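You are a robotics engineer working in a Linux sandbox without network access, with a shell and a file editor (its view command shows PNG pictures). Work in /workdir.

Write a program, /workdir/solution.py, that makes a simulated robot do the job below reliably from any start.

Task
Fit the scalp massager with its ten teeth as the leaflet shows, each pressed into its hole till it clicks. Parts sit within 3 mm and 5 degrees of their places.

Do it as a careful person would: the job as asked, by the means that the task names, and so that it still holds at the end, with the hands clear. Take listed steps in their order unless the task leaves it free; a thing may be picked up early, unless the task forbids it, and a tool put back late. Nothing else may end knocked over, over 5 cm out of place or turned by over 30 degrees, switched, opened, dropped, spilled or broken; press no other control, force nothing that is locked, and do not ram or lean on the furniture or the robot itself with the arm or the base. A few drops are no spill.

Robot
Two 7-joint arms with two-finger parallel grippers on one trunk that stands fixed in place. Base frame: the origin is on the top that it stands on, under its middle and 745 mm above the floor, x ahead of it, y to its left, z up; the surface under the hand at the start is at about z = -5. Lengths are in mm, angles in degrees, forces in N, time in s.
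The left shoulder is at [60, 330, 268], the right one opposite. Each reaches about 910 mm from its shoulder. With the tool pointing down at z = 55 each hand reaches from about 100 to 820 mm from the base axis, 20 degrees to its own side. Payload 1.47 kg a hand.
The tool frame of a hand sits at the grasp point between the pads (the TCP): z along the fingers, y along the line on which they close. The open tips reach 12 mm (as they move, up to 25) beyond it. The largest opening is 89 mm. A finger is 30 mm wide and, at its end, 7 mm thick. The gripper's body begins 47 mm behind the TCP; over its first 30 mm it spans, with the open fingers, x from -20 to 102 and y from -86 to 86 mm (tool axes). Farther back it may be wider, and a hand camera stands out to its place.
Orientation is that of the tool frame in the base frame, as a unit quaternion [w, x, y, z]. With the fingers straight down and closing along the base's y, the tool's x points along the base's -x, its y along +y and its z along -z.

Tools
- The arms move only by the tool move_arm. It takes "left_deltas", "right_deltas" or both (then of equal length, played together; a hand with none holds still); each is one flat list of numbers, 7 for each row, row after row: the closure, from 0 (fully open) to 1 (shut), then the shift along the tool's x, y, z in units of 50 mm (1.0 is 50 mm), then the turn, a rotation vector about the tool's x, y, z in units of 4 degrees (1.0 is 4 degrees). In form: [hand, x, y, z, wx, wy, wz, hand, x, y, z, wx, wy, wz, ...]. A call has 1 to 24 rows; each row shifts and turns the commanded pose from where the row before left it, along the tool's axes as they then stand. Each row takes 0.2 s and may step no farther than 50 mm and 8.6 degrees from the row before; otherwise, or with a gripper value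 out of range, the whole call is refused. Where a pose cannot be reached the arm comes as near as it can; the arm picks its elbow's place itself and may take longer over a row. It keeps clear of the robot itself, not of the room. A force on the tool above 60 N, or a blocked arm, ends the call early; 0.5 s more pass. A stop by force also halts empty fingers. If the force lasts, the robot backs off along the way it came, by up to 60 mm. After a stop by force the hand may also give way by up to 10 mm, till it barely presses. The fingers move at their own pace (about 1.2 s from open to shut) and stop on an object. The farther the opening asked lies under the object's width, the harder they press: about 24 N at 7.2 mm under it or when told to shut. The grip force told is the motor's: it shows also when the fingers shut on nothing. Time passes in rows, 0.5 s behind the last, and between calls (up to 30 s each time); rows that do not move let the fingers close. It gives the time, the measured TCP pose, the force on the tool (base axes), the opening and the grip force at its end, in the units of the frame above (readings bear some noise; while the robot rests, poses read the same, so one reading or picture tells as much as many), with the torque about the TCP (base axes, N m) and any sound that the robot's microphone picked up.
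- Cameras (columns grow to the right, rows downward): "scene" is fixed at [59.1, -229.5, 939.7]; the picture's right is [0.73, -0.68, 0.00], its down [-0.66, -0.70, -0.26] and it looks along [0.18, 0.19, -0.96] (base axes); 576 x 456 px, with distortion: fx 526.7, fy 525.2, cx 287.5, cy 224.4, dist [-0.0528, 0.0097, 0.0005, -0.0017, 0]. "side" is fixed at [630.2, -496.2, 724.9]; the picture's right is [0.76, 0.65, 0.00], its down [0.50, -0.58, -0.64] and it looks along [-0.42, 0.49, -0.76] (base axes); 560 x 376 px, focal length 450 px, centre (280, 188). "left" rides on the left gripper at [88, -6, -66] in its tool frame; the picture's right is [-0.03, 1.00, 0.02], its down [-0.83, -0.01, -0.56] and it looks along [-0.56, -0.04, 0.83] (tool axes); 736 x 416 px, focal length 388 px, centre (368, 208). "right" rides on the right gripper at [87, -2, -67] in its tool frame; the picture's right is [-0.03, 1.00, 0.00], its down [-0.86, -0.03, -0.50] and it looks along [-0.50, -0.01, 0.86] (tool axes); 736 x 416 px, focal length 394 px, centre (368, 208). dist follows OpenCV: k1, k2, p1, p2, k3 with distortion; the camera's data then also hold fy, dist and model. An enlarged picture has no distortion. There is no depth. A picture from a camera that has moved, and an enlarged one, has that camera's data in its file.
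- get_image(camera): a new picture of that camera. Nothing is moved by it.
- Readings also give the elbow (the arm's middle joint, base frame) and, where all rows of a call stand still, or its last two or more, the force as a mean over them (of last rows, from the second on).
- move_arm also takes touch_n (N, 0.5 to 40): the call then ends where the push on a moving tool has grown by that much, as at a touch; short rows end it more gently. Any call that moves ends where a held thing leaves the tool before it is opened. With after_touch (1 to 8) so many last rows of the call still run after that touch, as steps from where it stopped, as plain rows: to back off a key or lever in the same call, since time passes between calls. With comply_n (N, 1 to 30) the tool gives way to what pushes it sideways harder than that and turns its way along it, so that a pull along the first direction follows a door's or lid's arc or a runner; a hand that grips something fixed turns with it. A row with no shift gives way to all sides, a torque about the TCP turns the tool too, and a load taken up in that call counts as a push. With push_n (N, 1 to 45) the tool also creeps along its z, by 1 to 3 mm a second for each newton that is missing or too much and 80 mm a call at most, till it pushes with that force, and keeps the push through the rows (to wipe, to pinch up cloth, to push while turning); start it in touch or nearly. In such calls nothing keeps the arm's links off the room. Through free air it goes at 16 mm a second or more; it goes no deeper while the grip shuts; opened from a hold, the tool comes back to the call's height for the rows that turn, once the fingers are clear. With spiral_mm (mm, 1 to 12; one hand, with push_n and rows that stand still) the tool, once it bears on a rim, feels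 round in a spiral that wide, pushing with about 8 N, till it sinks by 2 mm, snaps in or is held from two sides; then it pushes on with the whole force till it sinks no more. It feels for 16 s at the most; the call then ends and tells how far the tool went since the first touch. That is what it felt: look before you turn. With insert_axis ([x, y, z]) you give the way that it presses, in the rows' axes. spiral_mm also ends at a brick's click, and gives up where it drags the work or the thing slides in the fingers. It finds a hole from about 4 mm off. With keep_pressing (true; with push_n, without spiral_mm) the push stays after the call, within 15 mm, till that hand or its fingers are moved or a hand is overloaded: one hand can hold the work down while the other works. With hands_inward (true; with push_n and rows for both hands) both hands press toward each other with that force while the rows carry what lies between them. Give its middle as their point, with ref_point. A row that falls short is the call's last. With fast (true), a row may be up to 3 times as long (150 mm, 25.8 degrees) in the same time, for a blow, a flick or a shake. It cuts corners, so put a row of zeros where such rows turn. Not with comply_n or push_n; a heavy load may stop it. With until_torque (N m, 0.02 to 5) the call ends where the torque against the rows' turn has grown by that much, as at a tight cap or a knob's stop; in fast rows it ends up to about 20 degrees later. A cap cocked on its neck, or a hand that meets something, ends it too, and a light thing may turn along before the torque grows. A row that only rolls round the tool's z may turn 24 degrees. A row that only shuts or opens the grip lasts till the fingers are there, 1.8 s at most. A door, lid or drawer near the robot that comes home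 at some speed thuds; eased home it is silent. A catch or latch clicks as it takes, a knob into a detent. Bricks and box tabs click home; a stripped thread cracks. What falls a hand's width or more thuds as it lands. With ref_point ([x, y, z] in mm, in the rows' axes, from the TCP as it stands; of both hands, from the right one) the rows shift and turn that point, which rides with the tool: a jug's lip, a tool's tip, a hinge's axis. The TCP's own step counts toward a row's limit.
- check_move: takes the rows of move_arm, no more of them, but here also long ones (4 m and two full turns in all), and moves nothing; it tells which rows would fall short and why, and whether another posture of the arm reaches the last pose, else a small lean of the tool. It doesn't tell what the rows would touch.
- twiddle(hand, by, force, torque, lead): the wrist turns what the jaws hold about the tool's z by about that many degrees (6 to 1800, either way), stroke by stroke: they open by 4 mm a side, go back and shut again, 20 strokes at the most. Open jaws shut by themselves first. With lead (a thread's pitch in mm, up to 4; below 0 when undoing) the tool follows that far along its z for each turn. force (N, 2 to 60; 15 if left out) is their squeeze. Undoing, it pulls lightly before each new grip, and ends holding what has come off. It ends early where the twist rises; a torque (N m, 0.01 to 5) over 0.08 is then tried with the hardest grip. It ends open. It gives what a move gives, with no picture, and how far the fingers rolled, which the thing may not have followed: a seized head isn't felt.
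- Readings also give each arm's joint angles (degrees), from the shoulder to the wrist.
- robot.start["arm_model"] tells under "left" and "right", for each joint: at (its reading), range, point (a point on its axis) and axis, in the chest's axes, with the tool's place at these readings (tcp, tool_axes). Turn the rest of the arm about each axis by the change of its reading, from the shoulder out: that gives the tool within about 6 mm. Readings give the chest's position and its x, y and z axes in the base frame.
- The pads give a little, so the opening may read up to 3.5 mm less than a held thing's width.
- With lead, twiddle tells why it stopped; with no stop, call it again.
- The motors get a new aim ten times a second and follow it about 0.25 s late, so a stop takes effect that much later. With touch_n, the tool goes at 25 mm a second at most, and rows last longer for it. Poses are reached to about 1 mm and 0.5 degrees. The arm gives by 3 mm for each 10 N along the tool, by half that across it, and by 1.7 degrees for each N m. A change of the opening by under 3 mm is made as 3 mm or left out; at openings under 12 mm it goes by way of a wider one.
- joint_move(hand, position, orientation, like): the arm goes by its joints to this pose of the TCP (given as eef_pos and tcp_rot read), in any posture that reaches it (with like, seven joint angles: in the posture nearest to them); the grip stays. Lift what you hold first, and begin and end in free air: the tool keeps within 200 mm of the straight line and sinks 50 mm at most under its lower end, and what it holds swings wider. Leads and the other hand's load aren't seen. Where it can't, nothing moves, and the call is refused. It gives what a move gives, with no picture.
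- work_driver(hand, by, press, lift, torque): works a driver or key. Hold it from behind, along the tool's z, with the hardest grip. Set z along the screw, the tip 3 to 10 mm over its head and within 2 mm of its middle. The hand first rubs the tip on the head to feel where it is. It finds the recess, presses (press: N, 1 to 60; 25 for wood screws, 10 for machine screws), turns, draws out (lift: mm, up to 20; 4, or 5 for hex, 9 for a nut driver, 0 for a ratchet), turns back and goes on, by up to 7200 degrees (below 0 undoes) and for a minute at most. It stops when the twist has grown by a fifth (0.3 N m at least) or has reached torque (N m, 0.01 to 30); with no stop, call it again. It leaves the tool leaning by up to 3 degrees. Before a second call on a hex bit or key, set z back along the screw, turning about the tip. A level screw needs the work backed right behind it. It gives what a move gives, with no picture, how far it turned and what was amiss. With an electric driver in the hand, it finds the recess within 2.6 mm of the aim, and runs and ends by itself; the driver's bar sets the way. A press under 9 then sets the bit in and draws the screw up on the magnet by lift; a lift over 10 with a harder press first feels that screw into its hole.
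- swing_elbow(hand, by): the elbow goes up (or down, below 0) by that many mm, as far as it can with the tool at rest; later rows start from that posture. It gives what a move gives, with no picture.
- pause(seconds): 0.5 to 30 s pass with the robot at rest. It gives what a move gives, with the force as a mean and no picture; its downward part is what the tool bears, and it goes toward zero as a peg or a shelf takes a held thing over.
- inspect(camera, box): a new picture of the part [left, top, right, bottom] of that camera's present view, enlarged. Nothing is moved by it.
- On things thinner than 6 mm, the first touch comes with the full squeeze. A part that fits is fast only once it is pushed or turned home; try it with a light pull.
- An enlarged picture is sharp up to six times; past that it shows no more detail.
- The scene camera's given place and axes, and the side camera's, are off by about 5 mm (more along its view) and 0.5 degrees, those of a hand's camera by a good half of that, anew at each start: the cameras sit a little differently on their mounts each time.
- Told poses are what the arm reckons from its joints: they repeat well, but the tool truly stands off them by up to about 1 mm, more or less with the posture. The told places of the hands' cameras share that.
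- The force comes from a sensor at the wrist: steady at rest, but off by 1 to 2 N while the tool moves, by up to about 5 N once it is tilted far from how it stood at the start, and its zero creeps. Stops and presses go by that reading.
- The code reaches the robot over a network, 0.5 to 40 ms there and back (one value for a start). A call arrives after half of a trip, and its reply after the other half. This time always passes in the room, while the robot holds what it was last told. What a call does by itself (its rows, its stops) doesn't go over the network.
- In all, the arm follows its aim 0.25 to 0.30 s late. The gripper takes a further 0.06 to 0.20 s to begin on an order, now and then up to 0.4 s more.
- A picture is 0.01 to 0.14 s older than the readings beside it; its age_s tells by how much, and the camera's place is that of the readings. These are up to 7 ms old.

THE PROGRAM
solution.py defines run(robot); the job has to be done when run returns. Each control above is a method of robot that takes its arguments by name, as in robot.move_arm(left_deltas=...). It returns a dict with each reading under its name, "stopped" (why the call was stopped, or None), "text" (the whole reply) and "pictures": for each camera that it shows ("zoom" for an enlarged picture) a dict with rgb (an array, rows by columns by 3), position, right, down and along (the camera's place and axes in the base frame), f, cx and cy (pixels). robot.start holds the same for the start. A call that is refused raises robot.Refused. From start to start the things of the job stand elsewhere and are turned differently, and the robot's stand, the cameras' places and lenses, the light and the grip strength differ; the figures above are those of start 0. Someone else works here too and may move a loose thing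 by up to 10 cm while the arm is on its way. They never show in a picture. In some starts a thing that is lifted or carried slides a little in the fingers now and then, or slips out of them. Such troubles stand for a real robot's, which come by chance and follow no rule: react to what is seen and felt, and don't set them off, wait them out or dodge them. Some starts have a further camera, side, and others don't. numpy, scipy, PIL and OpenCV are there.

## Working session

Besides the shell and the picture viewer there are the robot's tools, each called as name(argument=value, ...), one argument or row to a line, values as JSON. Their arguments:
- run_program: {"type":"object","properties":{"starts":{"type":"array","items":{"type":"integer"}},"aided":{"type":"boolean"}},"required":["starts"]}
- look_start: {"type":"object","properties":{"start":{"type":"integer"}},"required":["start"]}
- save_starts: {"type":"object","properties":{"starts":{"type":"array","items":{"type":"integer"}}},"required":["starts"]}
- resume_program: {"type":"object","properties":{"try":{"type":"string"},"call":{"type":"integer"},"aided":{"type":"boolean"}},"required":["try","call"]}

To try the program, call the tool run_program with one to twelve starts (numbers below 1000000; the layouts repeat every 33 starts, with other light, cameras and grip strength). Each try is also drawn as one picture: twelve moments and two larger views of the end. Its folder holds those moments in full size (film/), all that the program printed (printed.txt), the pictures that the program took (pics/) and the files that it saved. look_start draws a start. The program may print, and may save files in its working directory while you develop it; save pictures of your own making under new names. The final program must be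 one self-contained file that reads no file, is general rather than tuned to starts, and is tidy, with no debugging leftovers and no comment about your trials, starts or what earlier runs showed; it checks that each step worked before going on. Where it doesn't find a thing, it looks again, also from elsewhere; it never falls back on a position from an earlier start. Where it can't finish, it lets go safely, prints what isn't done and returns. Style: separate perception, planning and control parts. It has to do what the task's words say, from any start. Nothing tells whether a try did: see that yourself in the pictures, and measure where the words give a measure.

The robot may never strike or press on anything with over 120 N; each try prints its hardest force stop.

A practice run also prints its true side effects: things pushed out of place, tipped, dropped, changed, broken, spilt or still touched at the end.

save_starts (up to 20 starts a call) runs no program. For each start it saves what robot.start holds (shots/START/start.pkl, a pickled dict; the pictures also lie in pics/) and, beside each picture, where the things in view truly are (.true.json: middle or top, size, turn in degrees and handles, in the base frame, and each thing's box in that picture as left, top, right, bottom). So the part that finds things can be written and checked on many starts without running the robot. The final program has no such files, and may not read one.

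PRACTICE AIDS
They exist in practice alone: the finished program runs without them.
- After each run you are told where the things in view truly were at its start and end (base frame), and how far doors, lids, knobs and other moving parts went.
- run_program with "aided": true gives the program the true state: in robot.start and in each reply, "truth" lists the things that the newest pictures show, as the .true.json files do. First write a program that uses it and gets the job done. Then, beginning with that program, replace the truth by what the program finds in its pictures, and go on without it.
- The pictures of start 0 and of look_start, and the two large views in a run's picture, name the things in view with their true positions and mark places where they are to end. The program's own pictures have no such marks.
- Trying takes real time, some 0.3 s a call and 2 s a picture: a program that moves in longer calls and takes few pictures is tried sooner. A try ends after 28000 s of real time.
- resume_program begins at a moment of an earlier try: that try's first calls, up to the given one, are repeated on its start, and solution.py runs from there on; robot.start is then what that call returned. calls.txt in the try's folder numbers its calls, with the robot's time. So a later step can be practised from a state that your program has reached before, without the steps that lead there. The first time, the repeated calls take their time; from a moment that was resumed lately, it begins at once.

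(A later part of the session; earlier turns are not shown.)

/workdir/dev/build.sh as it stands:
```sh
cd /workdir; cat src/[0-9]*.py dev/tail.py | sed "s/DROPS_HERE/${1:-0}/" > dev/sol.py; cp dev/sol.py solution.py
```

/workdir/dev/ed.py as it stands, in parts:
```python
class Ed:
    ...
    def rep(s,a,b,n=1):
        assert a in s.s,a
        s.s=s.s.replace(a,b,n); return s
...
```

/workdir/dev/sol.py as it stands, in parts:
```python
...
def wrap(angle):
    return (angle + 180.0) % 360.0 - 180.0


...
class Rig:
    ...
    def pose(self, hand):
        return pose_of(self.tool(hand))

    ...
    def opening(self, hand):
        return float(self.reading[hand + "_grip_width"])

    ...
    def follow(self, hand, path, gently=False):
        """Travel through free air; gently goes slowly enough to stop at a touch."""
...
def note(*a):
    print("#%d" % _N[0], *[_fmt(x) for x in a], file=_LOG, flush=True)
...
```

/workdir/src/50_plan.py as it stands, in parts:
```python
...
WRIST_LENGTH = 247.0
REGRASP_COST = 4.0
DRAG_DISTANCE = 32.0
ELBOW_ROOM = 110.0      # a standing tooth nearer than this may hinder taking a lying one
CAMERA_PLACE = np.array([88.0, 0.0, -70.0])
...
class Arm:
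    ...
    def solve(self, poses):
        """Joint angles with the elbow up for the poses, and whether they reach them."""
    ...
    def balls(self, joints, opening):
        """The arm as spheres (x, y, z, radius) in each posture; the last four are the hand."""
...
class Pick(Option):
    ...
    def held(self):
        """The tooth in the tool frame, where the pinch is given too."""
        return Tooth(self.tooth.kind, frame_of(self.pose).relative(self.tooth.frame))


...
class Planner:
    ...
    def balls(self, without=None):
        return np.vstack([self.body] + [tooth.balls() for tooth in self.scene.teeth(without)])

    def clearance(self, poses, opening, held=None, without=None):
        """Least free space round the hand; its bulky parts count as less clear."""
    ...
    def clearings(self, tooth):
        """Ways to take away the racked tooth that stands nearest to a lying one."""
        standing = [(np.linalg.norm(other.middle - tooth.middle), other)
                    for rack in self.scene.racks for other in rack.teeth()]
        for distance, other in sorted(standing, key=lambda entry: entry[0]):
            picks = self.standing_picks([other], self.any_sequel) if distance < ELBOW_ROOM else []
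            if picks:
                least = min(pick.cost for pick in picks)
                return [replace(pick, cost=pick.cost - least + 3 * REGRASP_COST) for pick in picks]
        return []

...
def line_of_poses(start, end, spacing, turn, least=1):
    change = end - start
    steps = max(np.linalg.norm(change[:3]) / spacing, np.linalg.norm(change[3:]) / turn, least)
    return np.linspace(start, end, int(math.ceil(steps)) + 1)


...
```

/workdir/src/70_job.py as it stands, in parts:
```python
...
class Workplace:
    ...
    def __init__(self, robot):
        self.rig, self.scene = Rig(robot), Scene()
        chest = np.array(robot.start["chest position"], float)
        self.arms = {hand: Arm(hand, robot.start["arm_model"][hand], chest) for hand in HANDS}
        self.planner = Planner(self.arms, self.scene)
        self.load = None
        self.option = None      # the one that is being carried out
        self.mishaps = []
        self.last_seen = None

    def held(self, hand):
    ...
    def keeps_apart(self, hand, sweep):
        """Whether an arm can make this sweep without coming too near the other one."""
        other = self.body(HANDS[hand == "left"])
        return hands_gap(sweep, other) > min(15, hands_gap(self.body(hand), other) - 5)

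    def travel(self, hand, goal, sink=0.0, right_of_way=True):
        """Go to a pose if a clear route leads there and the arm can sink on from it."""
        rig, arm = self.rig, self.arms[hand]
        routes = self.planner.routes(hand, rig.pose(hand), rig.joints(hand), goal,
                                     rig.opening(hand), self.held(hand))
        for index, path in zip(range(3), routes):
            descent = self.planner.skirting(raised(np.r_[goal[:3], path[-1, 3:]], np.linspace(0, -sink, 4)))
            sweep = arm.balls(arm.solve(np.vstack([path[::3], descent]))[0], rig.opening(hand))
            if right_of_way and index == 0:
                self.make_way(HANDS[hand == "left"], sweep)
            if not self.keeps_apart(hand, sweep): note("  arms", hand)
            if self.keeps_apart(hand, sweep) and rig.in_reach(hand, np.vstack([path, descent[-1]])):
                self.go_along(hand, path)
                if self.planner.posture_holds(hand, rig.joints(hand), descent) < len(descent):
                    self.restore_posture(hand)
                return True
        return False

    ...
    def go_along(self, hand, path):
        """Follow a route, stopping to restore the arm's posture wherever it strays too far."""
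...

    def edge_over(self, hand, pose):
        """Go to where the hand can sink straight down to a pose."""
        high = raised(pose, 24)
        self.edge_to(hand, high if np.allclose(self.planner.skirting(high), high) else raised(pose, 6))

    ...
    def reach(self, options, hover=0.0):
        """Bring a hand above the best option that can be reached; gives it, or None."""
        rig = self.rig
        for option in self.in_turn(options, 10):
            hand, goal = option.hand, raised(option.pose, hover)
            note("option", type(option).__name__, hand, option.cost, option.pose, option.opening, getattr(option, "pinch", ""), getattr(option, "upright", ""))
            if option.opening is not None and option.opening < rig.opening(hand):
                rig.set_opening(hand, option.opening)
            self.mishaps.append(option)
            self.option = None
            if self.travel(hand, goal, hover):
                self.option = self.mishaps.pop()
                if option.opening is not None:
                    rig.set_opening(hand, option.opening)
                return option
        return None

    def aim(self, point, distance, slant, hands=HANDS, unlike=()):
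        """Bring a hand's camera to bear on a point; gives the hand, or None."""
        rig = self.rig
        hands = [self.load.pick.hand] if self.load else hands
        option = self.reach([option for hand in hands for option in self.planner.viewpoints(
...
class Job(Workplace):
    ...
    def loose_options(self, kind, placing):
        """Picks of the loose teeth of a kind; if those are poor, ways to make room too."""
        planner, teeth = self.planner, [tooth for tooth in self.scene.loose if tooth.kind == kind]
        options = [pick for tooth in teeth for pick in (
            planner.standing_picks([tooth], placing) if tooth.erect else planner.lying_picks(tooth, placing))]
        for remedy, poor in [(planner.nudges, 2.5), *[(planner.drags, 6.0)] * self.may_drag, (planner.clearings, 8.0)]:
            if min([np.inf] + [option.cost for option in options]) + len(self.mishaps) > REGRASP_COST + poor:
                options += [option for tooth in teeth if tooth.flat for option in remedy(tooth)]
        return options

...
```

```bash
cd /workdir; cat dev/lg.sh dev/ed.py; ls runs | tail -30; grep -n "check\|!!\|option" runs/021_start16/log.txt | sed -n 1,60p | cut -c1-230
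```

```text
grep -v "fingers\|  F \|guess\|candidate" /workdir/runs/$(printf %03d $1)_start$2/log.txt | awk -F'[# ]' "\$2>=$3 && \$2<=$4" | sed 's/hand would fall short: row [0-9, ]*//; s/the arm would meet//' | cut -c1-${5:-140}
class Ed:
    def __init__(s,p): s.p='/workdir/src/'+p; s.s=open(s.p).read()
    def rep(s,a,b,n=1):
        assert a in s.s,a
        s.s=s.s.replace(a,b,n); return s
    def span(s,a,b,new):
        i=s.s.index(a); j=s.s.index(b,i) if b else len(s.s); s.s=s.s[:i]+new+s.s[j:]; return s
    def __enter__(s): return s
    def __exit__(s,t,*a):
        if t is None: open(s.p,'w').write(s.s)
016_start4
016_start7
017_start12
017_start13
017_start14
017_start17
017_start18
017_start22
017_start4
017_start9
018_start0
018_start11
018_start16
018_start17
018_start18
018_start19
018_start20
018_start4
019_start0
020_start0
021_start16
021_start18
021_start19
021_start20
021_start21
021_start23
021_start4
021_start50
022_start0
023_start0
4:#0 option Option right 0.279 [288.8 161.8 161.3 330.0 15.0 26.0] None  
7:#3 option Option right 0.423 [284.2 152.6 85.8 300.0 26.0 15.0] None  
8:#6 option Option right 1.16 [259.6 224.0 112.3 345.0 0 0] None  
12:#14 option Option left 0.556 [295.2 37.3 159.9 255.0 0 0] None  
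16:#14 option Option left 0.718 [325.1 -11.9 159.9 180.0 0 0] None  
20:#14 option Option right 1.03 [271.6 21.7 195.7 240.0 -13.0 7.5] None  
23:#18 option Option left 1.01 [240.8 443.8 176.0 240.0 -13.0 7.5] None  
26:#23 option Option left 0.682 [196.7 437.5 228.8 105.0 -14.5 -3.9] None  
33:#29 option Pick right 8.2 [162.4 335.7 19.4 -166.9 -4.5 19.5] 24.0 [9.2 0 22.4] False
39:#43 option Option right 2.5 [345.4 65.5 19.6 150.0 10.4 18.4] None  
40:#44   check right hand would fall short: row 1 (row 1: the arm would meet the robot's body; short by 57.0 mm and 0.0 degrees; another posture of the arm reaches t
41:#45   check right hand would fall short: row 1, 2, 3 (row 1: the arm would meet the robot's body; short by 57.0 mm and 0.0 degrees; another posture of the arm rea
42:#46   check right hand would fall short: row 1, 2 (row 1: the arm would meet the robot's body; short by 57.0 mm and 0.0 degrees; another posture of the arm reache
43:#46 option Option right 3.0 [159.7 108.4 19.6 345.0 -5.3 -20.5] None  
44:#46 option Option right 3.4 [59.1 116.5 19.6 165.0 5.3 20.5] None  
45:#46 option Option right 3.5 [328.7 159.3 19.6 285.0 -20.4 -5.6] None  
46:#47   check right hand would fall short: row 1 (row 1: the arm would meet the robot's body; short by 25.0 mm and 0.0 degrees; another posture of the arm reaches t
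47:#48   check right hand would fall short: row 1 (row 1: the arm would meet the robot's body; short by 25.0 mm and 0.0 degrees; another posture of the arm reaches t
48:#49   check right hand would fall short: row 1 (row 1: the arm would meet the robot's body; short by 57.0 mm and 0.0 degrees; another posture of the arm reaches t
49:#49 option Option right 3.2 [347.7 67.3 19.6 105.0 20.4 5.6] None  
50:#50   check right hand would fall short: row 1 (row 1: the arm would meet the robot's body; short by 25.0 mm and 0.0 degrees; another posture of the arm reaches t
51:#51   check right hand would fall short: row 1 (row 1: the arm would meet the robot's body; short by 25.0 mm and 0.0 degrees; another posture of the arm reaches t
52:#52   check right hand would fall short: row 1 (row 1: the arm would meet the robot's body; short by 57.0 mm and 0.0 degrees; another posture of the arm reaches t
53:#52 option Option right 3.7 [164.2 174.5 19.6 0 0.163 -21.1] None  
54:#52 option Option right 4.2 [126.9 74.9 19.6 285.0 -20.4 -5.6] None  
55:#52 option Option right 3.2 [319.7 99.9 19.6 150.0 10.4 18.4] None  
56:#53   check right hand would fall short: row 1 (row 1: the arm would meet the robot's body; short by 25.0 mm and 0.0 degrees; another posture of the arm reaches t
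57:#54   check right hand would fall short: row 1 (row 1: the arm would meet the robot's body; short by 57.0 mm and 0.0 degrees; another posture of the arm reaches t
58:#55   check right hand would fall short: row 1 (row 1: the arm would meet the robot's body; short by 57.0 mm and 0.0 degrees; another posture of the arm reaches t
59:#55 option Option right 3.6 [61.2 148.1 19.6 180.0 -0.163 21.1] None  
60:#55 option Option right 3.6 [329.8 191.7 19.6 270.0 -21.1 -0.163] None  
61:#56   check right hand would fall short: row 1 (row 1: the arm would meet the robot's body; short by 25.0 mm and 0.0 degrees; another posture of the arm reaches t
62:#57   check right hand would fall short: row 1 (row 1: the arm would meet the robot's body; short by 25.0 mm and 0.0 degrees; another posture of the arm reaches t
63:#58   check right hand would fall short: row 1 (row 1: the arm would meet the robot's body; short by 57.0 mm and 0.0 degrees; another posture of the arm reaches t
64:#58 option Option right 3.3 [379.2 64.8 19.7 120.0 18.0 10.6] None  
65:#59   check right hand would fall short: row 1 (row 1: the arm would meet the robot's body; short by 25.0 mm and 0.0 degrees; another posture of the arm reaches t
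66:#60   check right hand would fall short: row 1 (row 1: the arm would meet the robot's body; short by 57.0 mm and 0.0 degrees; another posture of the arm reaches t
67:#61   check right hand would fall short: row 1 (row 1: the arm would meet the robot's body; short by 57.0 mm and 0.0 degrees; another posture of the arm reaches t
68:#61 option Option right 4.0 [133.1 141.0 19.7 315.0 -14.7 -14.9] None  
69:#61 option Option right 4.2 [152.7 72.9 19.7 255.0 -20.2 5.3] None  
87:#61 option Option right 3.7 [351.1 132.1 19.7 120.0 18.0 10.6] None  
88:#62   check right hand would fall short: row 1 (row 1: the arm would meet the robot's body; short by 25.0 mm and 0.0 degrees; another posture of the arm reaches t
89:#63   check right hand would fall short: row 1 (row 1: the arm would meet the robot's body; short by 57.0 mm and 0.0 degrees; another posture of the arm reaches t
90:#64   check right hand would fall short: row 1 (row 1: the arm would meet the robot's body; short by 57.0 mm and 0.0 degrees; another posture of the arm reaches t
91:#64 option Option right 3.7 [159.7 110.5 19.7 15.0 5.5 -20.2] None  
92:#64 option Option right 3.5 [348.7 67.6 19.7 90.0 20.9 0.133] None  
93:#65   check right hand would fall short: row 1 (row 1: the arm would meet the robot's body; short by 25.0 mm and 0.0 degrees; another posture of the arm reaches t
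94:#66   check right hand would fall short: row 1 (row 1: the arm would meet the robot's body; short by 25.0 mm and 0.0 degrees; another posture of the arm reaches t
95:#67   check right hand would fall short: row 1 (row 1: the arm would meet the robot's body; short by 57.0 mm and 0.0 degrees; another posture of the arm reaches t
96:#67 option Option right 4.7 [138.6 208.9 19.7 0 0.133 -20.9] None  
97:#67 option Option right 3.4 [59.0 116.6 19.7 165.0 5.3 20.2] None  
98:#67 option Option right 3.6 [329.9 191.5 19.7 270.0 -20.9 -0.133] None  
99:#68   check right hand would fall short: row 1 (row 1: the arm would meet the robot's body; short by 25.0 mm and 0.0 degrees; another posture of the arm reaches t
100:#69   check right hand would fall short: row 1 (row 1: the arm would meet the robot's body; short by 25.0 mm and 0.0 degrees; another posture of the arm reaches t
101:#70   check right hand would fall short: row 1 (row 1: the arm would meet the robot's body; short by 57.0 mm and 0.0 degrees; another posture of the arm reaches t
102:#70 option Option right 2.5 [345.3 65.5 19.7 150.0 10.3 18.2] None  
103:#71   check right hand would fall short: row 1 (row 1: the arm would meet the robot's body; short by 57.0 mm and 0.0 degrees; another posture of the arm reaches t
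104:#72   check right hand would fall short: row 1 (row 1: the arm would meet the robot's body; short by 57.0 mm and 0.0 degrees; another posture of the arm reaches t
105:#73   check right hand would fall short: row 1, 2, 3 (row 1: the arm would meet the robot's body; short by 57.0 mm and 0.0 degrees; another posture of the arm rea
106:#73 option Option right 3.0 [159.9 108.4 19.7 345.0 -5.2 -20.0] None  
```

```bash
cd /workdir; cat > dev/e1.py <<'EOF'
from ed import Ed
with Ed('50_plan.py') as e:
    e.rep("cost=pick.cost - least + 3 * REGRASP_COST)", "cost=pick.cost - least + LAST_RESORT_COST)")
    e.rep("REGRASP_COST = 4.0\n", "REGRASP_COST = 4.0\nLAST_RESORT_COST = 17.0\n")
with Ed('70_job.py') as e:
    e.rep("        self.mishaps = []\n", "        self.mishaps = []\n        self.trails = {}        # the route that each hand took last\n")
    e.rep("""                self.go_along(hand, path)
""", """                self.trails[hand] = path
                self.go_along(hand, path)
""")
    e.rep("""    def edge_over(self""", '''    def back_out(self, hand):
        """Retrace the end of a hand's last route, out of a nook from which no new one leads."""
        rig, start = self.rig, self.rig.pose(hand)
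        back = self.trails.pop(hand)[:-20:-1]
        start[3] = back[0, 3] + wrap(start[3] - back[0, 3])
        path = np.vstack([line_of_poses(start, back[0], 5, 1), back[1:]])
        clear = self.planner.clearance(path, rig.opening(hand), self.held(hand))
        path = path[:np.argmax(np.append(clear < min(clear[0] - 0.5, 3), True))]
        arm = self.arms[hand]
        if (len(path) > 1 and np.linalg.norm(back[0, :3] - start[:3]) < 60
                and self.keeps_apart(hand, arm.balls(arm.solve(path)[0], rig.opening(hand)))):
            note("back out", hand, path[-1] - start)
            rig.follow(hand, path, gently=True)

    def edge_over(self''')
    e.rep("""                return option
        return None

    def aim""", """                return option
        for hand in {option.hand for option in options} & set(self.trails):
            self.back_out(hand)
            return self.reach(options, hover)
        return None

    def aim""")
    e.rep("(planner.clearings, 8.0)]:", "(planner.clearings, 12.0)]:")
EOF
cd dev; python3 e1.py; cat t5.py; cat sm.py
```

```text
from off import *
def d(p): return '%s%.1f %s'%(p.hand[0],p.cost,(('UP' if p.upright else 'mv')+'%d'%p.opening) if isinstance(p,Pick) else ('roll' if p.lift<0 else 'shove')+'%.0f'%np.linalg.norm(p.stroke*p.follows))
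def seq(sc,P,i):
    o=[]; f=sc.racks[0].frame; fl=dict(sc.racks[0].filled)
    for k in range(6):
        tooth=sc.loose[i]
        ops=P.lying_picks(tooth,lambda h:P.insertion_cost(h,sc.massager,('far',3)))
        if min([99]+[p.cost for p in ops])>6.5: ops+=P.nudges(tooth)
        if min([99]+[p.cost for p in ops])>10 and 'DRAG' not in str(o): ops+=P.drags(tooth)
        if min([99]+[p.cost for p in ops])>12: ops+=P.clearings(tooth)
        if not ops: o.append('STUCK'); break
        p=min(ops,key=lambda p:p.cost); o.append(d(p))
        if isinstance(p,Drag): o[-1]+=' DRAG%s'%p.stroke[:2]; sc.racks[0].frame=Frame(p.stroke).carry(sc.racks[0].frame); continue
        if p.tooth is not tooth:
            o[-1]='CLEAR'; r=sc.racks[0]; del r.filled[min(r.filled,key=lambda h:np.linalg.norm(r.seated(h).middle-p.tooth.middle))]; continue
        if isinstance(p,Pick): break
        sc.loose[i]=sc.lying(tooth.kind,tooth.middle+p.stroke*p.follows,bearing(tooth.frame.axis))
    sc.racks[0].frame=f; sc.racks[0].filled=fl
    return o
if __name__=='__main__':
  for s in map(int,sys.argv[1:]):
    sc,P,st=scene_of(s)
    for i,t0 in enumerate(list(sc.loose)):
      out=[];t=time.time()
      for flip in (0,180):
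        sc.loose[i]=sc.lying('short',t0.middle,bearing(t0.frame.axis)+flip)
        out.append(' > '.join(seq(sc,P,i)))
      sc.loose[i]=t0
      if '>' in str(out) or 'STUCK' in str(out): print(s,t0.middle[:2],out,'%.0fs'%(time.time()-t),flush=True)
import sys,glob,re,pickle
for d in sorted(glob.glob('/workdir/runs/%03d_*'%int(sys.argv[1])),key=lambda d:int(d.split('start')[1])):
    L=open(d+'/log.txt').read().split('\n'); ev=[]
    for l in L:
        if '!!' in l:
            m=re.sub(r'At hole (\d) of the (\w)\w+ row: (the )?',r'\2\1 ',l.replace('!! ',''))[:int(sys.argv[2]) if len(sys.argv)>2 else 62]
            if not ev or ev[-1].split(' ',1)[1][:40]!=m.split(' ',1)[1][:40]: ev.append(m)
    print(d.split('start')[1],'snaps',sum('heard' in l and 'snap' in l for l in L),'grips',sum(' grip ' in l for l in L),'rolls',sum(' nudged ' in l for l in L),L[-2],'CRASH' if any('Traceback' in l for l in L) else '','|',' | '.join(ev[:7]))
```

```bash
cd /workdir; sh dev/build.sh; python3 -c "import ast;ast.parse(open('solution.py').read())"
```

```text
(no output)
```

run_program(
  starts=[16,17,50,24,25,26,28,29,30,31,32,33],
  aided=true,
)

```text
start 16: the program ran to its end; ended at 891 s after 621 calls; force stops 0; side effects: none; picture: runs/024_start16/film.png
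truly, at the start (base frame, mm): long wooden tooth middle [276.0, 14.0, 25.0], turned 73.0 degrees; medium wooden tooth middle [192.0, 384.0, 22.0], turned 88.0 degrees; short wooden tooth middle [166.0, 337.0, -5.0], turned -160.0 degrees; medium wooden tooth middle [320.0, 5.0, 22.0], turned 70.0 degrees; long wooden tooth middle [211.0, 423.0, 25.0], turned -47.0 degrees; long wooden tooth middle [291.0, -27.0, 25.0], turned -26.0 degrees; medium wooden tooth middle [256.0, 426.0, 22.0], turned 173.0 degrees; medium wooden tooth middle [236.0, 387.0, 22.0], turned 153.0 degrees; long wooden tooth middle [247.0, -19.0, 25.0], turned 39.0 degrees; leaflet middle [460.0, 249.0, 115.0], turned -72.0 degrees; orange rice basket middle [15.0, 783.0, 11.0], turned -118.0 degrees; small steel beaker middle [100.0, 815.0, 18.0], turned -48.0 degrees; muslin middle [197.0, 682.0, 11.0], its own corners [[282.0, 637.0, -9.0], [243.0, 746.0, -8.0], [140.0, 728.0, -9.0], [178.0, 553.0, -9.0]], 21% lying open; tooth rack middle [273.0, -5.0, -1.0], turned -101.0 degrees; yellow coarse sieve middle [-106.0, 767.0, 2.0], turned -26.0 degrees; wooden massager back middle [246.0, 201.0, 2.0], turned -94.0 degrees
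truly, at the end (base frame, mm): long wooden tooth middle [269.0, 273.0, 27.0], turned 81.0 degrees; medium wooden tooth middle [241.0, 232.0, 23.0], turned -10.0 degrees; short wooden tooth middle [265.0, 238.0, 19.0], turned -70.0 degrees; medium wooden tooth middle [267.0, 255.0, 23.0], turned 124.0 degrees; long wooden tooth middle [239.0, 214.0, 27.0], turned 171.0 degrees; long wooden tooth middle [261.0, 203.0, 27.0], turned -122.0 degrees; medium wooden tooth middle [263.0, 220.0, 23.0], turned 39.0 degrees; short wooden tooth middle [243.0, 249.0, 19.0], turned 132.0 degrees; medium wooden tooth middle [245.0, 267.0, 23.0], turned 162.0 degrees; long wooden tooth middle [247.0, 285.0, 27.0], turned 45.0 degrees; wooden massager back middle [249.0, 201.0, 2.0], turned -97.0 degrees; green rubber mat middle [246.0, 200.0, -8.0], turned -94.0 degrees; leaflet middle [460.0, 249.0, 115.0], turned -72.0 degrees; yellow coarse sieve middle [-106.0, 767.0, 2.0], turned -26.0 degrees; tooth rack middle [273.0, -5.0, -1.0], turned -101.0 degrees; tooth rack middle [211.0, 435.0, -1.0], turned -88.0 degrees
All ten teeth have clicked home.

start 17: the program ran to its end; ended at 907 s after 586 calls; force stops 0; side effects: none; picture: runs/024_start17/film.png
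truly, at the start (base frame, mm): long wooden tooth middle [173.0, -108.0, 30.0], turned 43.0 degrees; medium wooden tooth middle [174.0, 322.0, 26.0], turned -21.0 degrees; short wooden tooth middle [275.0, 331.0, -1.0], turned 80.0 degrees; medium wooden tooth middle [188.0, 279.0, 26.0], turned 8.0 degrees; long wooden tooth middle [219.0, 312.0, 30.0], turned -138.0 degrees; long wooden tooth middle [234.0, 269.0, 30.0], turned -57.0 degrees; medium wooden tooth middle [143.0, -143.0, 26.0], turned -90.0 degrees; short wooden tooth middle [154.0, 347.0, -1.0], turned -17.0 degrees; medium wooden tooth middle [127.0, -100.0, 26.0], turned -118.0 degrees; long wooden tooth middle [265.0, 302.0, 30.0], turned 117.0 degrees; leaflet middle [410.0, -7.0, 135.0], turned -93.0 degrees; small steel beaker middle [255.0, 734.0, 19.0], turned -123.0 degrees; muslin middle [306.0, 570.0, 15.0], its own corners [[370.0, 499.0, -6.0], [372.0, 614.0, -5.0], [269.0, 632.0, -6.0], [244.0, 456.0, -6.0]], 21% lying open; orange rice basket middle [130.0, 727.0, 13.0], turned -68.0 degrees; teal soaking cup middle [231.0, 845.0, 17.0], turned -45.0 degrees; yellow coarse sieve middle [94.0, 812.0, 7.0], turned -97.0 degrees
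truly, at the end (base frame, mm): long wooden tooth middle [202.0, 134.0, 32.0], turned -120.0 degrees; medium wooden tooth middle [168.0, 94.0, 28.0], turned -125.0 degrees; short wooden tooth middle [193.0, 98.0, 24.0], turned -27.0 degrees; medium wooden tooth middle [176.0, 130.0, 28.0], turned -84.0 degrees; long wooden tooth middle [163.0, 76.0, 32.0], turned 116.0 degrees; long wooden tooth middle [180.0, 148.0, 32.0], turned -180.0 degrees; medium wooden tooth middle [189.0, 80.0, 28.0], turned 104.0 degrees; short wooden tooth middle [172.0, 112.0, 24.0], turned 92.0 degrees; medium wooden tooth middle [197.0, 116.0, 28.0], turned 93.0 degrees; long wooden tooth middle [185.0, 62.0, 32.0], turned 9.0 degrees; wooden massager back middle [172.0, 61.0, 6.0], turned -103.0 degrees; green rubber mat middle [172.0, 63.0, -4.0], turned -101.0 degrees; leaflet middle [410.0, -7.0, 135.0], turned -93.0 degrees; tooth rack middle [124.0, -119.0, 3.0], turned -100.0 degrees; tooth rack middle [245.0, 297.0, 3.0], turned -105.0 degrees
All ten teeth have clicked home.

start 50: the program ran to its end; ended at 408 s after 236 calls; force stops 0; side effects: none; picture: runs/024_start50/film.png
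truly, at the start (base frame, mm): long wooden tooth middle [173.0, -108.0, 30.0], turned 43.0 degrees; medium wooden tooth middle [174.0, 322.0, 26.0], turned -21.0 degrees; short wooden tooth middle [271.0, 332.0, -1.0], turned 70.0 degrees; medium wooden tooth middle [188.0, 279.0, 26.0], turned 8.0 degrees; long wooden tooth middle [219.0, 312.0, 30.0], turned -138.0 degrees; long wooden tooth middle [234.0, 269.0, 30.0], turned -57.0 degrees; medium wooden tooth middle [143.0, -143.0, 26.0], turned -90.0 degrees; short wooden tooth middle [147.0, 344.0, -1.0], turned 168.0 degrees; medium wooden tooth middle [127.0, -100.0, 26.0], turned -118.0 degrees; long wooden tooth middle [265.0, 302.0, 30.0], turned 117.0 degrees; leaflet middle [410.0, -7.0, 135.0], turned -93.0 degrees; muslin middle [306.0, 570.0, 15.0], its own corners [[370.0, 499.0, -6.0], [372.0, 614.0, -5.0], [269.0, 632.0, -6.0], [244.0, 456.0, -6.0]], 21% lying open; wooden massager back middle [172.0, 64.0, 6.0], turned -101.0 degrees; green rubber mat middle [172.0, 63.0, -4.0], turned -101.0 degrees; tooth rack middle [124.0, -119.0, 3.0], turned -100.0 degrees; tooth rack middle [215.0, 293.0, 3.0], turned -102.0 degrees
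truly, at the end (base frame, mm): long wooden tooth middle [173.0, -108.0, 30.0], turned 42.0 degrees; medium wooden tooth middle [81.0, -90.0, 26.0], turned 2.0 degrees; short wooden tooth middle [191.0, 102.0, 24.0], turned -20.0 degrees; medium wooden tooth middle [96.0, -133.0, 26.0], turned 132.0 degrees; long wooden tooth middle [250.0, 317.0, 30.0], turned -138.0 degrees; long wooden tooth middle [264.0, 274.0, 30.0], turned -58.0 degrees; medium wooden tooth middle [143.0, -141.0, 26.0], turned -91.0 degrees; short wooden tooth middle [147.0, 344.0, -1.0], turned 168.0 degrees; medium wooden tooth middle [127.0, -99.0, 26.0], turned -119.0 degrees; long wooden tooth middle [296.0, 308.0, 30.0], turned 117.0 degrees; tooth rack middle [123.0, -118.0, 3.0], turned -101.0 degrees; green rubber mat middle [172.0, 63.0, -4.0], turned -101.0 degrees; wooden massager back middle [172.0, 64.0, 6.0], turned -101.0 degrees; leaflet middle [410.0, -7.0, 135.0], turned -93.0 degrees; tooth rack middle [246.0, 298.0, 3.0], turned -102.0 degrees
At hole 3 of the near row: no short tooth is in reach.
Giving up: hole 3 of the near row could not be fitted.
Not done: short tooth in hole 3 of the near row; medium tooth in hole 2 of the far row; medium tooth in hole 4 of the far row; medium tooth

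start 24: the program ran to its end; ended at 543 s after 400 calls; force stops 0; side effects: none; picture: runs/024_start24/film.png
truly, at the start (base frame, mm): long wooden tooth middle [202.0, 102.0, 36.0], turned 175.0 degrees; medium wooden tooth middle [168.0, -354.0, 31.0], turned 47.0 degrees; short wooden tooth middle [238.0, 2.0, 2.0], turned -9.0 degrees; medium wooden tooth middle [250.0, 95.0, 31.0], turned -58.0 degrees; long wooden tooth middle [265.0, -347.0, 36.0], turned -103.0 degrees; long wooden tooth middle [243.0, -390.0, 36.0], turned 10.0 degrees; medium wooden tooth middle [220.0, 58.0, 31.0], turned 153.0 degrees; short wooden tooth middle [172.0, 65.0, 27.0], turned -80.0 degrees; medium wooden tooth middle [216.0, -351.0, 31.0], turned 78.0 degrees; long wooden tooth middle [195.0, -393.0, 36.0], turned -67.0 degrees; leaflet middle [476.0, -112.0, 121.0], turned -109.0 degrees; wooden massager back middle [203.0, -152.0, 9.0], turned -89.0 degrees; green rubber mat middle [203.0, -153.0, -1.0], turned -89.0 degrees; tooth rack middle [218.0, -371.0, 7.0], turned -86.0 degrees; tooth rack middle [199.0, 82.0, 7.0], turned -98.0 degrees
truly, at the end (base frame, mm): long wooden tooth middle [219.0, -72.0, 36.0], turned -48.0 degrees; medium wooden tooth middle [193.0, -120.0, 32.0], turned -177.0 degrees; short wooden tooth middle [219.0, -110.0, 28.0], turned 0.0 degrees; medium wooden tooth middle [219.0, -130.0, 32.0], turned -118.0 degrees; long wooden tooth middle [219.0, -149.0, 36.0], turned 1.0 degrees; long wooden tooth middle [193.0, -62.0, 36.0], turned 116.0 degrees; medium wooden tooth middle [219.0, -91.0, 32.0], turned 3.0 degrees; short wooden tooth middle [193.0, -101.0, 28.0], turned -123.0 degrees; medium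 wooden tooth middle [193.0, -81.0, 32.0], turned 166.0 degrees; long wooden tooth middle [194.0, -139.0, 36.0], turned 52.0 degrees; wooden massager back middle [206.0, -152.0, 9.0], turned -90.0 degrees; green rubber mat middle [203.0, -153.0, -1.0], turned -89.0 degrees; tooth rack middle [199.0, 82.0, 7.0], turned -98.0 degrees; tooth rack middle [218.0, -371.0, 7.0], turned -86.0 degrees; leaflet middle [476.0, -112.0, 121.0], turned -109.0 degrees
All ten teeth have clicked home.

start 25: the program ran to its end; ended at 755 s after 480 calls; force stops 0; side effects: pressed on wallx- with the arm or base; picture: runs/024_start25/film.png
truly, at the start (base frame, mm): long wooden tooth middle [174.0, 200.0, 31.0], turned -61.0 degrees; medium wooden tooth middle [55.0, -172.0, 27.0], turned -36.0 degrees; short wooden tooth middle [180.0, 269.0, -2.0], turned -180.0 degrees; medium wooden tooth middle [153.0, -168.0, 27.0], turned -9.0 degrees; long wooden tooth middle [150.0, 241.0, 31.0], turned -158.0 degrees; long wooden tooth middle [130.0, -210.0, 31.0], turned -128.0 degrees; medium wooden tooth middle [199.0, 240.0, 27.0], turned -45.0 degrees; short wooden tooth middle [213.0, 139.0, -2.0], turned 102.0 degrees; medium wooden tooth middle [81.0, -212.0, 27.0], turned 10.0 degrees; long wooden tooth middle [104.0, -170.0, 31.0], turned -153.0 degrees; leaflet middle [352.0, 108.0, 133.0], turned -99.0 degrees; muslin middle [215.0, 511.0, 14.0], its own corners [[285.0, 446.0, -6.0], [276.0, 561.0, -6.0], [172.0, 570.0, -6.0], [163.0, 392.0, -6.0]], 21% lying open; wooden massager back middle [115.0, 31.0, 5.0], turned -97.0 degrees; tooth rack middle [150.0, 220.0, 3.0], turned -91.0 degrees; green rubber mat middle [115.0, 30.0, -5.0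], turned -97.0 degrees
truly, at the end (base frame, mm): long wooden tooth middle [139.0, 109.0, 32.0], turned -99.0 degrees; medium wooden tooth middle [112.0, 102.0, 28.0], turned -19.0 degrees; short wooden tooth middle [110.0, 83.0, 24.0], turned -8.0 degrees; medium wooden tooth middle [131.0, 51.0, 28.0], turned 10.0 degrees; long wooden tooth middle [115.0, 122.0, 32.0], turned 152.0 degrees; long wooden tooth middle [104.0, 45.0, 32.0], turned 129.0 degrees; medium wooden tooth middle [136.0, 89.0, 28.0], turned 83.0 degrees; short wooden tooth middle [134.0, 70.0, 24.0], turned -102.0 degrees; medium wooden tooth middle [107.0, 64.0, 28.0], turned -107.0 degrees; long wooden tooth middle [128.0, 32.0, 32.0], turned -146.0 degrees; wooden massager back middle [115.0, 30.0, 5.0], turned -98.0 degrees; green rubber mat middle [115.0, 30.0, -5.0], turned -97.0 degrees; yellow coarse sieve middle [-69.0, 743.0, 5.0], turned -96.0 degrees; tooth rack middle [150.0, 220.0, 3.0], turned -91.0 degrees; leaflet middle [352.0, 108.0, 133.0], turned -99.0 degrees; orange rice basket middle [34.0, 650.0, 12.0], turned -134.0 degrees
At hole 3 of the near row: the right arm was stopped on its way (stopped in row 3 (right hand): the arm was blocked (forearm on something ou
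At hole 3 of the near row: the right arm was stopped on its way (stopped in row 1 (right hand): the arm was blocked; the commanded pose is n
All ten teeth have clicked home.

start 26: the program ran to its end; ended at 682 s after 456 calls; force stops 0; side effects: none; picture: runs/024_start26/film.png
truly, at the start (base frame, mm): long wooden tooth middle [215.0, 318.0, 32.0], turned 5.0 degrees; medium wooden tooth middle [252.0, -63.0, 28.0], turned 175.0 degrees; short wooden tooth middle [337.0, 305.0, -3.0], turned -122.0 degrees; medium wooden tooth middle [265.0, 307.0, 28.0], turned -116.0 degrees; long wooden tooth middle [250.0, 355.0, 32.0], turned -84.0 degrees; long wooden tooth middle [225.0, -105.0, 32.0], turned 91.0 degrees; medium wooden tooth middle [173.0, -103.0, 28.0], turned 3.0 degrees; short wooden tooth middle [149.0, -59.0, 23.0], turned -157.0 degrees; medium wooden tooth middle [201.0, -61.0, 28.0], turned 110.0 degrees; long wooden tooth middle [301.0, 342.0, 32.0], turned -92.0 degrees; leaflet middle [469.0, 98.0, 118.0], turned -91.0 degrees; muslin middle [326.0, 594.0, 13.0], its own corners [[395.0, 528.0, -8.0], [389.0, 643.0, -7.0], [285.0, 654.0, -8.0], [272.0, 476.0, -8.0]], 21% lying open; tooth rack middle [245.0, 334.0, 2.0], turned -104.0 degrees; wooden massager back middle [216.0, 116.0, 4.0], turned -98.0 degrees; green rubber mat middle [216.0, 115.0, -6.0], turned -98.0 degrees; small steel beaker middle [255.0, 734.0, 19.0], turned -89.0 degrees
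truly, at the end (base frame, mm): long wooden tooth middle [205.0, 132.0, 33.0], turned -93.0 degrees; medium wooden tooth middle [239.0, 179.0, 29.0], turned -148.0 degrees; short wooden tooth middle [236.0, 159.0, 25.0], turned -159.0 degrees; medium wooden tooth middle [214.0, 193.0, 29.0], turned 176.0 degrees; long wooden tooth middle [217.0, 214.0, 33.0], turned -31.0 degrees; long wooden tooth middle [242.0, 200.0, 33.0], turned -52.0 degrees; medium wooden tooth middle [208.0, 153.0, 29.0], turned -126.0 degrees; short wooden tooth middle [211.0, 173.0, 25.0], turned -151.0 degrees; medium wooden tooth middle [233.0, 139.0, 29.0], turned -110.0 degrees; long wooden tooth middle [230.0, 119.0, 33.0], turned 155.0 degrees; wooden massager back middle [217.0, 117.0, 4.0], turned -98.0 degrees; green rubber mat middle [216.0, 115.0, -6.0], turned -98.0 degrees; tooth rack middle [245.0, 334.0, 2.0], turned -104.0 degrees; leaflet middle [469.0, 98.0, 118.0], turned -91.0 degrees; tooth rack middle [200.0, -83.0, 2.0], turned -93.0 degrees; yellow coarse sieve middle [76.0, 821.0, 4.0], turned -43.0 degrees
At hole 1 of the near row: the tooth has swung in the fingers.
All ten teeth have clicked home.

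start 28: the program ran to its end; ended at 787 s after 492 calls; force stops 0; side effects: none; picture: runs/024_start28/film.png
truly, at the start (base frame, mm): long wooden tooth middle [219.0, 365.0, 30.0], turned -130.0 degrees; medium wooden tooth middle [215.0, -93.0, 26.0], turned -53.0 degrees; short wooden tooth middle [255.0, 288.0, -2.0], turned 0.0 degrees; medium wooden tooth middle [244.0, -56.0, 26.0], turned -27.0 degrees; long wooden tooth middle [148.0, -45.0, 30.0], turned -132.0 degrees; long wooden tooth middle [267.0, 359.0, 30.0], turned 122.0 degrees; medium wooden tooth middle [238.0, 322.0, 26.0], turned 33.0 degrees; short wooden tooth middle [232.0, 405.0, -3.0], turned 101.0 degrees; medium wooden tooth middle [196.0, -51.0, 26.0], turned 144.0 degrees; long wooden tooth middle [167.0, -88.0, 30.0], turned 116.0 degrees; leaflet middle [481.0, 218.0, 131.0], turned -94.0 degrees; yellow coarse sieve middle [6.0, 780.0, 5.0], turned -80.0 degrees; orange rice basket middle [109.0, 835.0, 12.0], turned -60.0 degrees; small steel beaker middle [222.0, 767.0, 20.0], turned -67.0 degrees; teal soaking cup middle [199.0, 917.0, 16.0], turned -145.0 degrees; muslin middle [277.0, 627.0, 14.0], its own corners [[350.0, 565.0, -7.0], [336.0, 680.0, -6.0], [232.0, 684.0, -7.0], [230.0, 506.0, -7.0]], 21% lying open
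truly, at the end (base frame, mm): long wooden tooth middle [187.0, 157.0, 31.0], turned 123.0 degrees; medium wooden tooth middle [193.0, 214.0, 27.0], turned 155.0 degrees; short wooden tooth middle [215.0, 183.0, 23.0], turned -67.0 degrees; medium wooden tooth middle [217.0, 202.0, 27.0], turned -1.0 degrees; long wooden tooth middle [219.0, 221.0, 31.0], turned 103.0 degrees; long wooden tooth middle [195.0, 233.0, 31.0], turned 9.0 degrees; medium wooden tooth middle [189.0, 176.0, 27.0], turned -49.0 degrees; short wooden tooth middle [191.0, 195.0, 23.0], turned 114.0 degrees; medium wooden tooth middle [213.0, 164.0, 27.0], turned 36.0 degrees; long wooden tooth middle [211.0, 145.0, 31.0], turned -42.0 degrees; wooden massager back middle [198.0, 143.0, 5.0], turned -96.0 degrees; green rubber mat middle [196.0, 142.0, -5.0], turned -95.0 degrees; tooth rack middle [215.0, 346.0, 2.0], turned -98.0 degrees; yellow coarse sieve middle [6.0, 780.0, 5.0], turned -80.0 degrees; tooth rack middle [193.0, -71.0, 2.0], turned -97.0 degrees; leaflet middle [481.0, 218.0, 131.0], turned -94.0 degrees
All ten teeth have clicked home.

start 29: the program ran to its end; ended at 550 s after 407 calls; force stops 0; side effects: none; picture: runs/024_start29/film.png
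truly, at the start (base frame, mm): long wooden tooth middle [314.0, -205.0, 32.0], turned -132.0 degrees; medium wooden tooth middle [270.0, -192.0, 28.0], turned -77.0 degrees; short wooden tooth middle [257.0, -263.0, 1.0], turned -145.0 degrees; medium wooden tooth middle [279.0, -236.0, 28.0], turned 91.0 degrees; long wooden tooth middle [601.0, -515.0, 32.0], turned -141.0 degrees; long wooden tooth middle [348.0, -173.0, 32.0], turned 107.0 degrees; medium wooden tooth middle [555.0, -513.0, 28.0], turned -36.0 degrees; short wooden tooth middle [297.0, -98.0, 1.0], turned -15.0 degrees; medium wooden tooth middle [575.0, -553.0, 28.0], turned 55.0 degrees; long wooden tooth middle [305.0, -160.0, 32.0], turned -151.0 degrees; wooden massager back middle [439.0, -334.0, 8.0], turned -42.0 degrees; green rubber mat middle [440.0, -334.0, -2.0], turned -42.0 degrees; tooth rack middle [584.0, -504.0, 5.0], turned 146.0 degrees; tooth rack middle [301.0, -190.0, 5.0], turned 133.0 degrees; leaflet middle [639.0, -202.0, 136.0], turned -34.0 degrees; muslin middle [126.0, 43.0, 17.0], its own corners [[220.0, 55.0, -3.0], [127.0, 122.0, -3.0], [53.0, 48.0, -3.0], [183.0, -73.0, -3.0]], 21% lying open
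truly, at the end (base frame, mm): long wooden tooth middle [422.0, -333.0, 34.0], turned 172.0 degrees; medium wooden tooth middle [382.0, -295.0, 30.0], turned 44.0 degrees; short wooden tooth middle [395.0, -308.0, 26.0], turned 166.0 degrees; medium wooden tooth middle [409.0, -321.0, 30.0], turned 18.0 degrees; long wooden tooth middle [445.0, -322.0, 34.0], turned 68.0 degrees; long wooden tooth middle [392.0, -271.0, 34.0], turned -101.0 degrees; medium wooden tooth middle [405.0, -284.0, 30.0], turned -66.0 degrees; short wooden tooth middle [419.0, -297.0, 26.0], turned -105.0 degrees; medium wooden tooth middle [432.0, -309.0, 30.0], turned 160.0 degrees; long wooden tooth middle [369.0, -283.0, 34.0], turned -75.0 degrees; wooden massager back middle [440.0, -333.0, 8.0], turned -43.0 degrees; green rubber mat middle [440.0, -334.0, -2.0], turned -42.0 degrees; tooth rack middle [300.0, -191.0, 5.0], turned 133.0 degrees; leaflet middle [639.0, -202.0, 136.0], turned -34.0 degrees; tooth rack middle [584.0, -504.0, 5.0], turned 146.0 degrees; muslin middle [126.0, 43.0, 17.0], its own corners [[220.0, 55.0, -3.0], [127.0, 122.0, -3.0], [53.0, 48.0, -3.0], [183.0, -73.0, -3.0]], 21% lying open
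All ten teeth have clicked home.

start 30: the program ran to its end; ended at 636 s after 443 calls; force stops 0; side effects: none; picture: runs/024_start30/film.png
truly, at the start (base frame, mm): long wooden tooth middle [359.0, 346.0, 38.0], turned 31.0 degrees; medium wooden tooth middle [328.0, 384.0, 34.0], turned 165.0 degrees; short wooden tooth middle [283.0, 416.0, 4.0], turned 68.0 degrees; medium wooden tooth middle [351.0, -51.0, 34.0], turned 56.0 degrees; long wooden tooth middle [251.0, -47.0, 38.0], turned -140.0 degrees; long wooden tooth middle [378.0, 391.0, 38.0], turned 178.0 degrees; medium wooden tooth middle [274.0, -90.0, 34.0], turned -35.0 degrees; short wooden tooth middle [333.0, 307.0, 4.0], turned 173.0 degrees; medium wooden tooth middle [325.0, -92.0, 34.0], turned -2.0 degrees; long wooden tooth middle [301.0, -49.0, 38.0], turned -93.0 degrees; leaflet middle [533.0, 48.0, 129.0], turned -86.0 degrees; tooth rack middle [331.0, 363.0, 9.0], turned -82.0 degrees; wooden massager back middle [310.0, 127.0, 12.0], turned -97.0 degrees; green rubber mat middle [310.0, 126.0, 1.0], turned -97.0 degrees; tooth rack middle [300.0, -70.0, 9.0], turned -92.0 degrees; muslin middle [384.0, 639.0, 20.0], its own corners [[456.0, 575.0, 0.0], [445.0, 690.0, 1.0], [341.0, 697.0, 0.0], [335.0, 519.0, 0.0]], 21% lying open
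truly, at the end (base frame, mm): long wooden tooth middle [302.0, 142.0, 40.0], turned -67.0 degrees; medium wooden tooth middle [305.0, 162.0, 35.0], turned 82.0 degrees; short wooden tooth middle [332.0, 168.0, 31.0], turned -142.0 degrees; medium wooden tooth middle [335.0, 188.0, 35.0], turned 123.0 degrees; long wooden tooth middle [313.0, 221.0, 40.0], turned -117.0 degrees; long wooden tooth middle [326.0, 129.0, 40.0], turned 65.0 degrees; medium wooden tooth middle [310.0, 201.0, 35.0], turned -43.0 degrees; short wooden tooth middle [307.0, 182.0, 31.0], turned -83.0 degrees; medium wooden tooth middle [329.0, 149.0, 35.0], turned 155.0 degrees; long wooden tooth middle [337.0, 208.0, 40.0], turned -56.0 degrees; wooden massager back middle [313.0, 127.0, 12.0], turned -98.0 degrees; green rubber mat middle [310.0, 126.0, 1.0], turned -97.0 degrees; leaflet middle [533.0, 48.0, 129.0], turned -86.0 degrees; tooth rack middle [300.0, -70.0, 9.0], turned -92.0 degrees; tooth rack middle [331.0, 363.0, 9.0], turned -82.0 degrees
All ten teeth have clicked home.

start 31: the program ran to its end; ended at 574 s after 444 calls; force stops 0; side effects: none; picture: runs/024_start31/film.png
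truly, at the start (base frame, mm): long wooden tooth middle [208.0, 149.0, 33.0], turned -111.0 degrees; medium wooden tooth middle [292.0, -275.0, 30.0], turned -30.0 degrees; short wooden tooth middle [330.0, -297.0, 26.0], turned 168.0 degrees; medium wooden tooth middle [279.0, 123.0, 30.0], turned 160.0 degrees; long wooden tooth middle [251.0, 156.0, 33.0], turned 157.0 degrees; long wooden tooth middle [369.0, -275.0, 33.0], turned 160.0 degrees; medium wooden tooth middle [295.0, 163.0, 30.0], turned 78.0 degrees; short wooden tooth middle [187.0, 97.0, 3.0], turned -33.0 degrees; medium wooden tooth middle [331.0, -254.0, 30.0], turned 59.0 degrees; long wooden tooth middle [370.0, -232.0, 33.0], turned 97.0 degrees; leaflet middle [483.0, 109.0, 128.0], turned -75.0 degrees; tooth rack middle [254.0, 138.0, 8.0], turned -81.0 degrees; wooden massager back middle [302.0, -55.0, 10.0], turned -82.0 degrees; tooth rack middle [340.0, -270.0, 8.0], turned -61.0 degrees; green rubber mat middle [302.0, -56.0, 1.0], turned -82.0 degrees
truly, at the end (base frame, mm): long wooden tooth middle [292.0, -42.0, 35.0], turned -135.0 degrees; medium wooden tooth middle [291.0, -25.0, 31.0], turned -159.0 degrees; short wooden tooth middle [289.0, -7.0, 27.0], turned -126.0 degrees; medium wooden tooth middle [311.0, 4.0, 31.0], turned 138.0 degrees; long wooden tooth middle [285.0, 28.0, 35.0], turned -77.0 degrees; long wooden tooth middle [316.0, -49.0, 35.0], turned 38.0 degrees; medium wooden tooth middle [315.0, -31.0, 31.0], turned 23.0 degrees; short wooden tooth middle [313.0, -14.0, 27.0], turned 155.0 degrees; medium wooden tooth middle [287.0, 10.0, 31.0], turned 155.0 degrees; long wooden tooth middle [309.0, 21.0, 35.0], turned 134.0 degrees; wooden massager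 back middle [305.0, -53.0, 10.0], turned -84.0 degrees; green rubber mat middle [302.0, -56.0, 1.0], turned -82.0 degrees; leaflet middle [483.0, 109.0, 128.0], turned -75.0 degrees; tooth rack middle [254.0, 137.0, 8.0], turned -81.0 degrees; tooth rack middle [340.0, -270.0, 8.0], turned -61.0 degrees; muslin middle [222.0, 422.0, 20.0], its own corners [[310.0, 383.0, -1.0], [264.0, 489.0, 0.0], [163.0, 464.0, -1.0], [212.0, 293.0, -1.0]], 21% lying open
At hole 3 of the far row: the loose tooth is not where it was.
All ten teeth have clicked home.

start 32: the program ran to its end; ended at 558 s after 411 calls; force stops 0; side effects: none; picture: runs/024_start32/film.png
truly, at the start (base frame, mm): long wooden tooth middle [226.0, -345.0, 35.0], turned 88.0 degrees; medium wooden tooth middle [276.0, -336.0, 31.0], turned 117.0 degrees; short wooden tooth middle [150.0, 78.0, 0.0], turned 17.0 degrees; medium wooden tooth middle [261.0, 23.0, 31.0], turned -3.0 degrees; long wooden tooth middle [208.0, -391.0, 35.0], turned -122.0 degrees; long wooden tooth middle [258.0, -383.0, 35.0], turned -116.0 degrees; medium wooden tooth middle [162.0, 0.0, 31.0], turned -42.0 degrees; short wooden tooth middle [227.0, 59.0, 27.0], turned -176.0 degrees; medium wooden tooth middle [212.0, 11.0, 31.0], turned -97.0 degrees; long wooden tooth middle [177.0, 47.0, 35.0], turned -138.0 degrees; leaflet middle [479.0, -87.0, 134.0], turned -72.0 degrees; wooden massager back middle [228.0, -162.0, 7.0], turned -85.0 degrees; tooth rack middle [207.0, 32.0, 5.0], turned 103.0 degrees; green rubber mat middle [228.0, -163.0, -3.0], turned -85.0 degrees; tooth rack middle [255.0, -362.0, 5.0], turned 100.0 degrees
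truly, at the end (base frame, mm): long wooden tooth middle [204.0, -70.0, 36.0], turned -175.0 degrees; medium wooden tooth middle [211.0, -130.0, 32.0], turned -146.0 degrees; short wooden tooth middle [236.0, -117.0, 27.0], turned 50.0 degrees; medium wooden tooth middle [234.0, -97.0, 32.0], turned 93.0 degrees; long wooden tooth middle [213.0, -150.0, 36.0], turned 3.0 degrees; long wooden tooth middle [241.0, -158.0, 36.0], turned -6.0 degrees; medium wooden tooth middle [207.0, -90.0, 32.0], turned -23.0 degrees; short wooden tooth middle [209.0, -110.0, 27.0], turned 159.0 degrees; medium wooden tooth middle [238.0, -138.0, 32.0], turned -152.0 degrees; long wooden tooth middle [232.0, -77.0, 36.0], turned 3.0 degrees; wooden massager back middle [228.0, -163.0, 8.0], turned -84.0 degrees; green rubber mat middle [228.0, -163.0, -3.0], turned -85.0 degrees; tooth rack middle [207.0, 32.0, 5.0], turned 103.0 degrees; leaflet middle [479.0, -87.0, 134.0], turned -72.0 degrees; tooth rack middle [255.0, -362.0, 5.0], turned 100.0 degrees
All ten teeth have clicked home.

start 33: the program ran to its end; ended at 559 s after 398 calls; force stops 0; side effects: none; picture: runs/024_start33/film.png
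truly, at the start (base frame, mm): long wooden tooth middle [328.0, -315.0, 33.0], turned 98.0 degrees; medium wooden tooth middle [231.0, -302.0, 29.0], turned -104.0 degrees; short wooden tooth middle [193.0, 64.0, 0.0], turned 175.0 degrees; medium wooden tooth middle [317.0, 120.0, 29.0], turned -27.0 degrees; long wooden tooth middle [268.0, 116.0, 33.0], turned -114.0 degrees; long wooden tooth middle [298.0, -352.0, 33.0], turned 164.0 degrees; medium wooden tooth middle [296.0, 78.0, 29.0], turned 138.0 degrees; short wooden tooth middle [365.0, 77.0, 0.0], turned 133.0 degrees; medium wooden tooth middle [280.0, -308.0, 29.0], turned -13.0 degrees; long wooden tooth middle [250.0, -345.0, 33.0], turned -121.0 degrees; leaflet middle [541.0, -190.0, 121.0], turned -99.0 degrees; tooth rack middle [277.0, -328.0, 4.0], turned -98.0 degrees; tooth rack middle [270.0, 96.0, 4.0], turned -85.0 degrees; green rubber mat middle [311.0, -117.0, -3.0], turned -91.0 degrees; wooden massager back middle [311.0, -116.0, 7.0], turned -91.0 degrees
truly, at the end (base frame, mm): long wooden tooth middle [326.0, -113.0, 34.0], turned 9.0 degrees; medium wooden tooth middle [301.0, -83.0, 30.0], turned -47.0 degrees; short wooden tooth middle [302.0, -64.0, 26.0], turned 73.0 degrees; medium wooden tooth middle [327.0, -55.0, 30.0], turned 45.0 degrees; long wooden tooth middle [328.0, -36.0, 34.0], turned 40.0 degrees; long wooden tooth middle [303.0, -25.0, 34.0], turned -107.0 degrees; medium wooden tooth middle [326.0, -93.0, 30.0], turned 104.0 degrees; short wooden tooth middle [327.0, -74.0, 26.0], turned 147.0 degrees; medium wooden tooth middle [302.0, -44.0, 30.0], turned 60.0 degrees; long wooden tooth middle [301.0, -102.0, 34.0], turned -33.0 degrees; wooden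 massager back middle [313.0, -116.0, 7.0], turned -92.0 degrees; green rubber mat middle [311.0, -117.0, -3.0], turned -91.0 degrees; leaflet middle [541.0, -190.0, 121.0], turned -99.0 degrees; tooth rack middle [270.0, 96.0, 4.0], turned -85.0 degrees; muslin middle [270.0, 385.0, 16.0], its own corners [[353.0, 337.0, -5.0], [319.0, 447.0, -4.0], [216.0, 433.0, -5.0], [246.0, 257.0, -5.0]], 21% lying open; tooth rack middle [277.0, -328.0, 4.0], turned -98.0 degrees
All ten teeth have clicked home.
```

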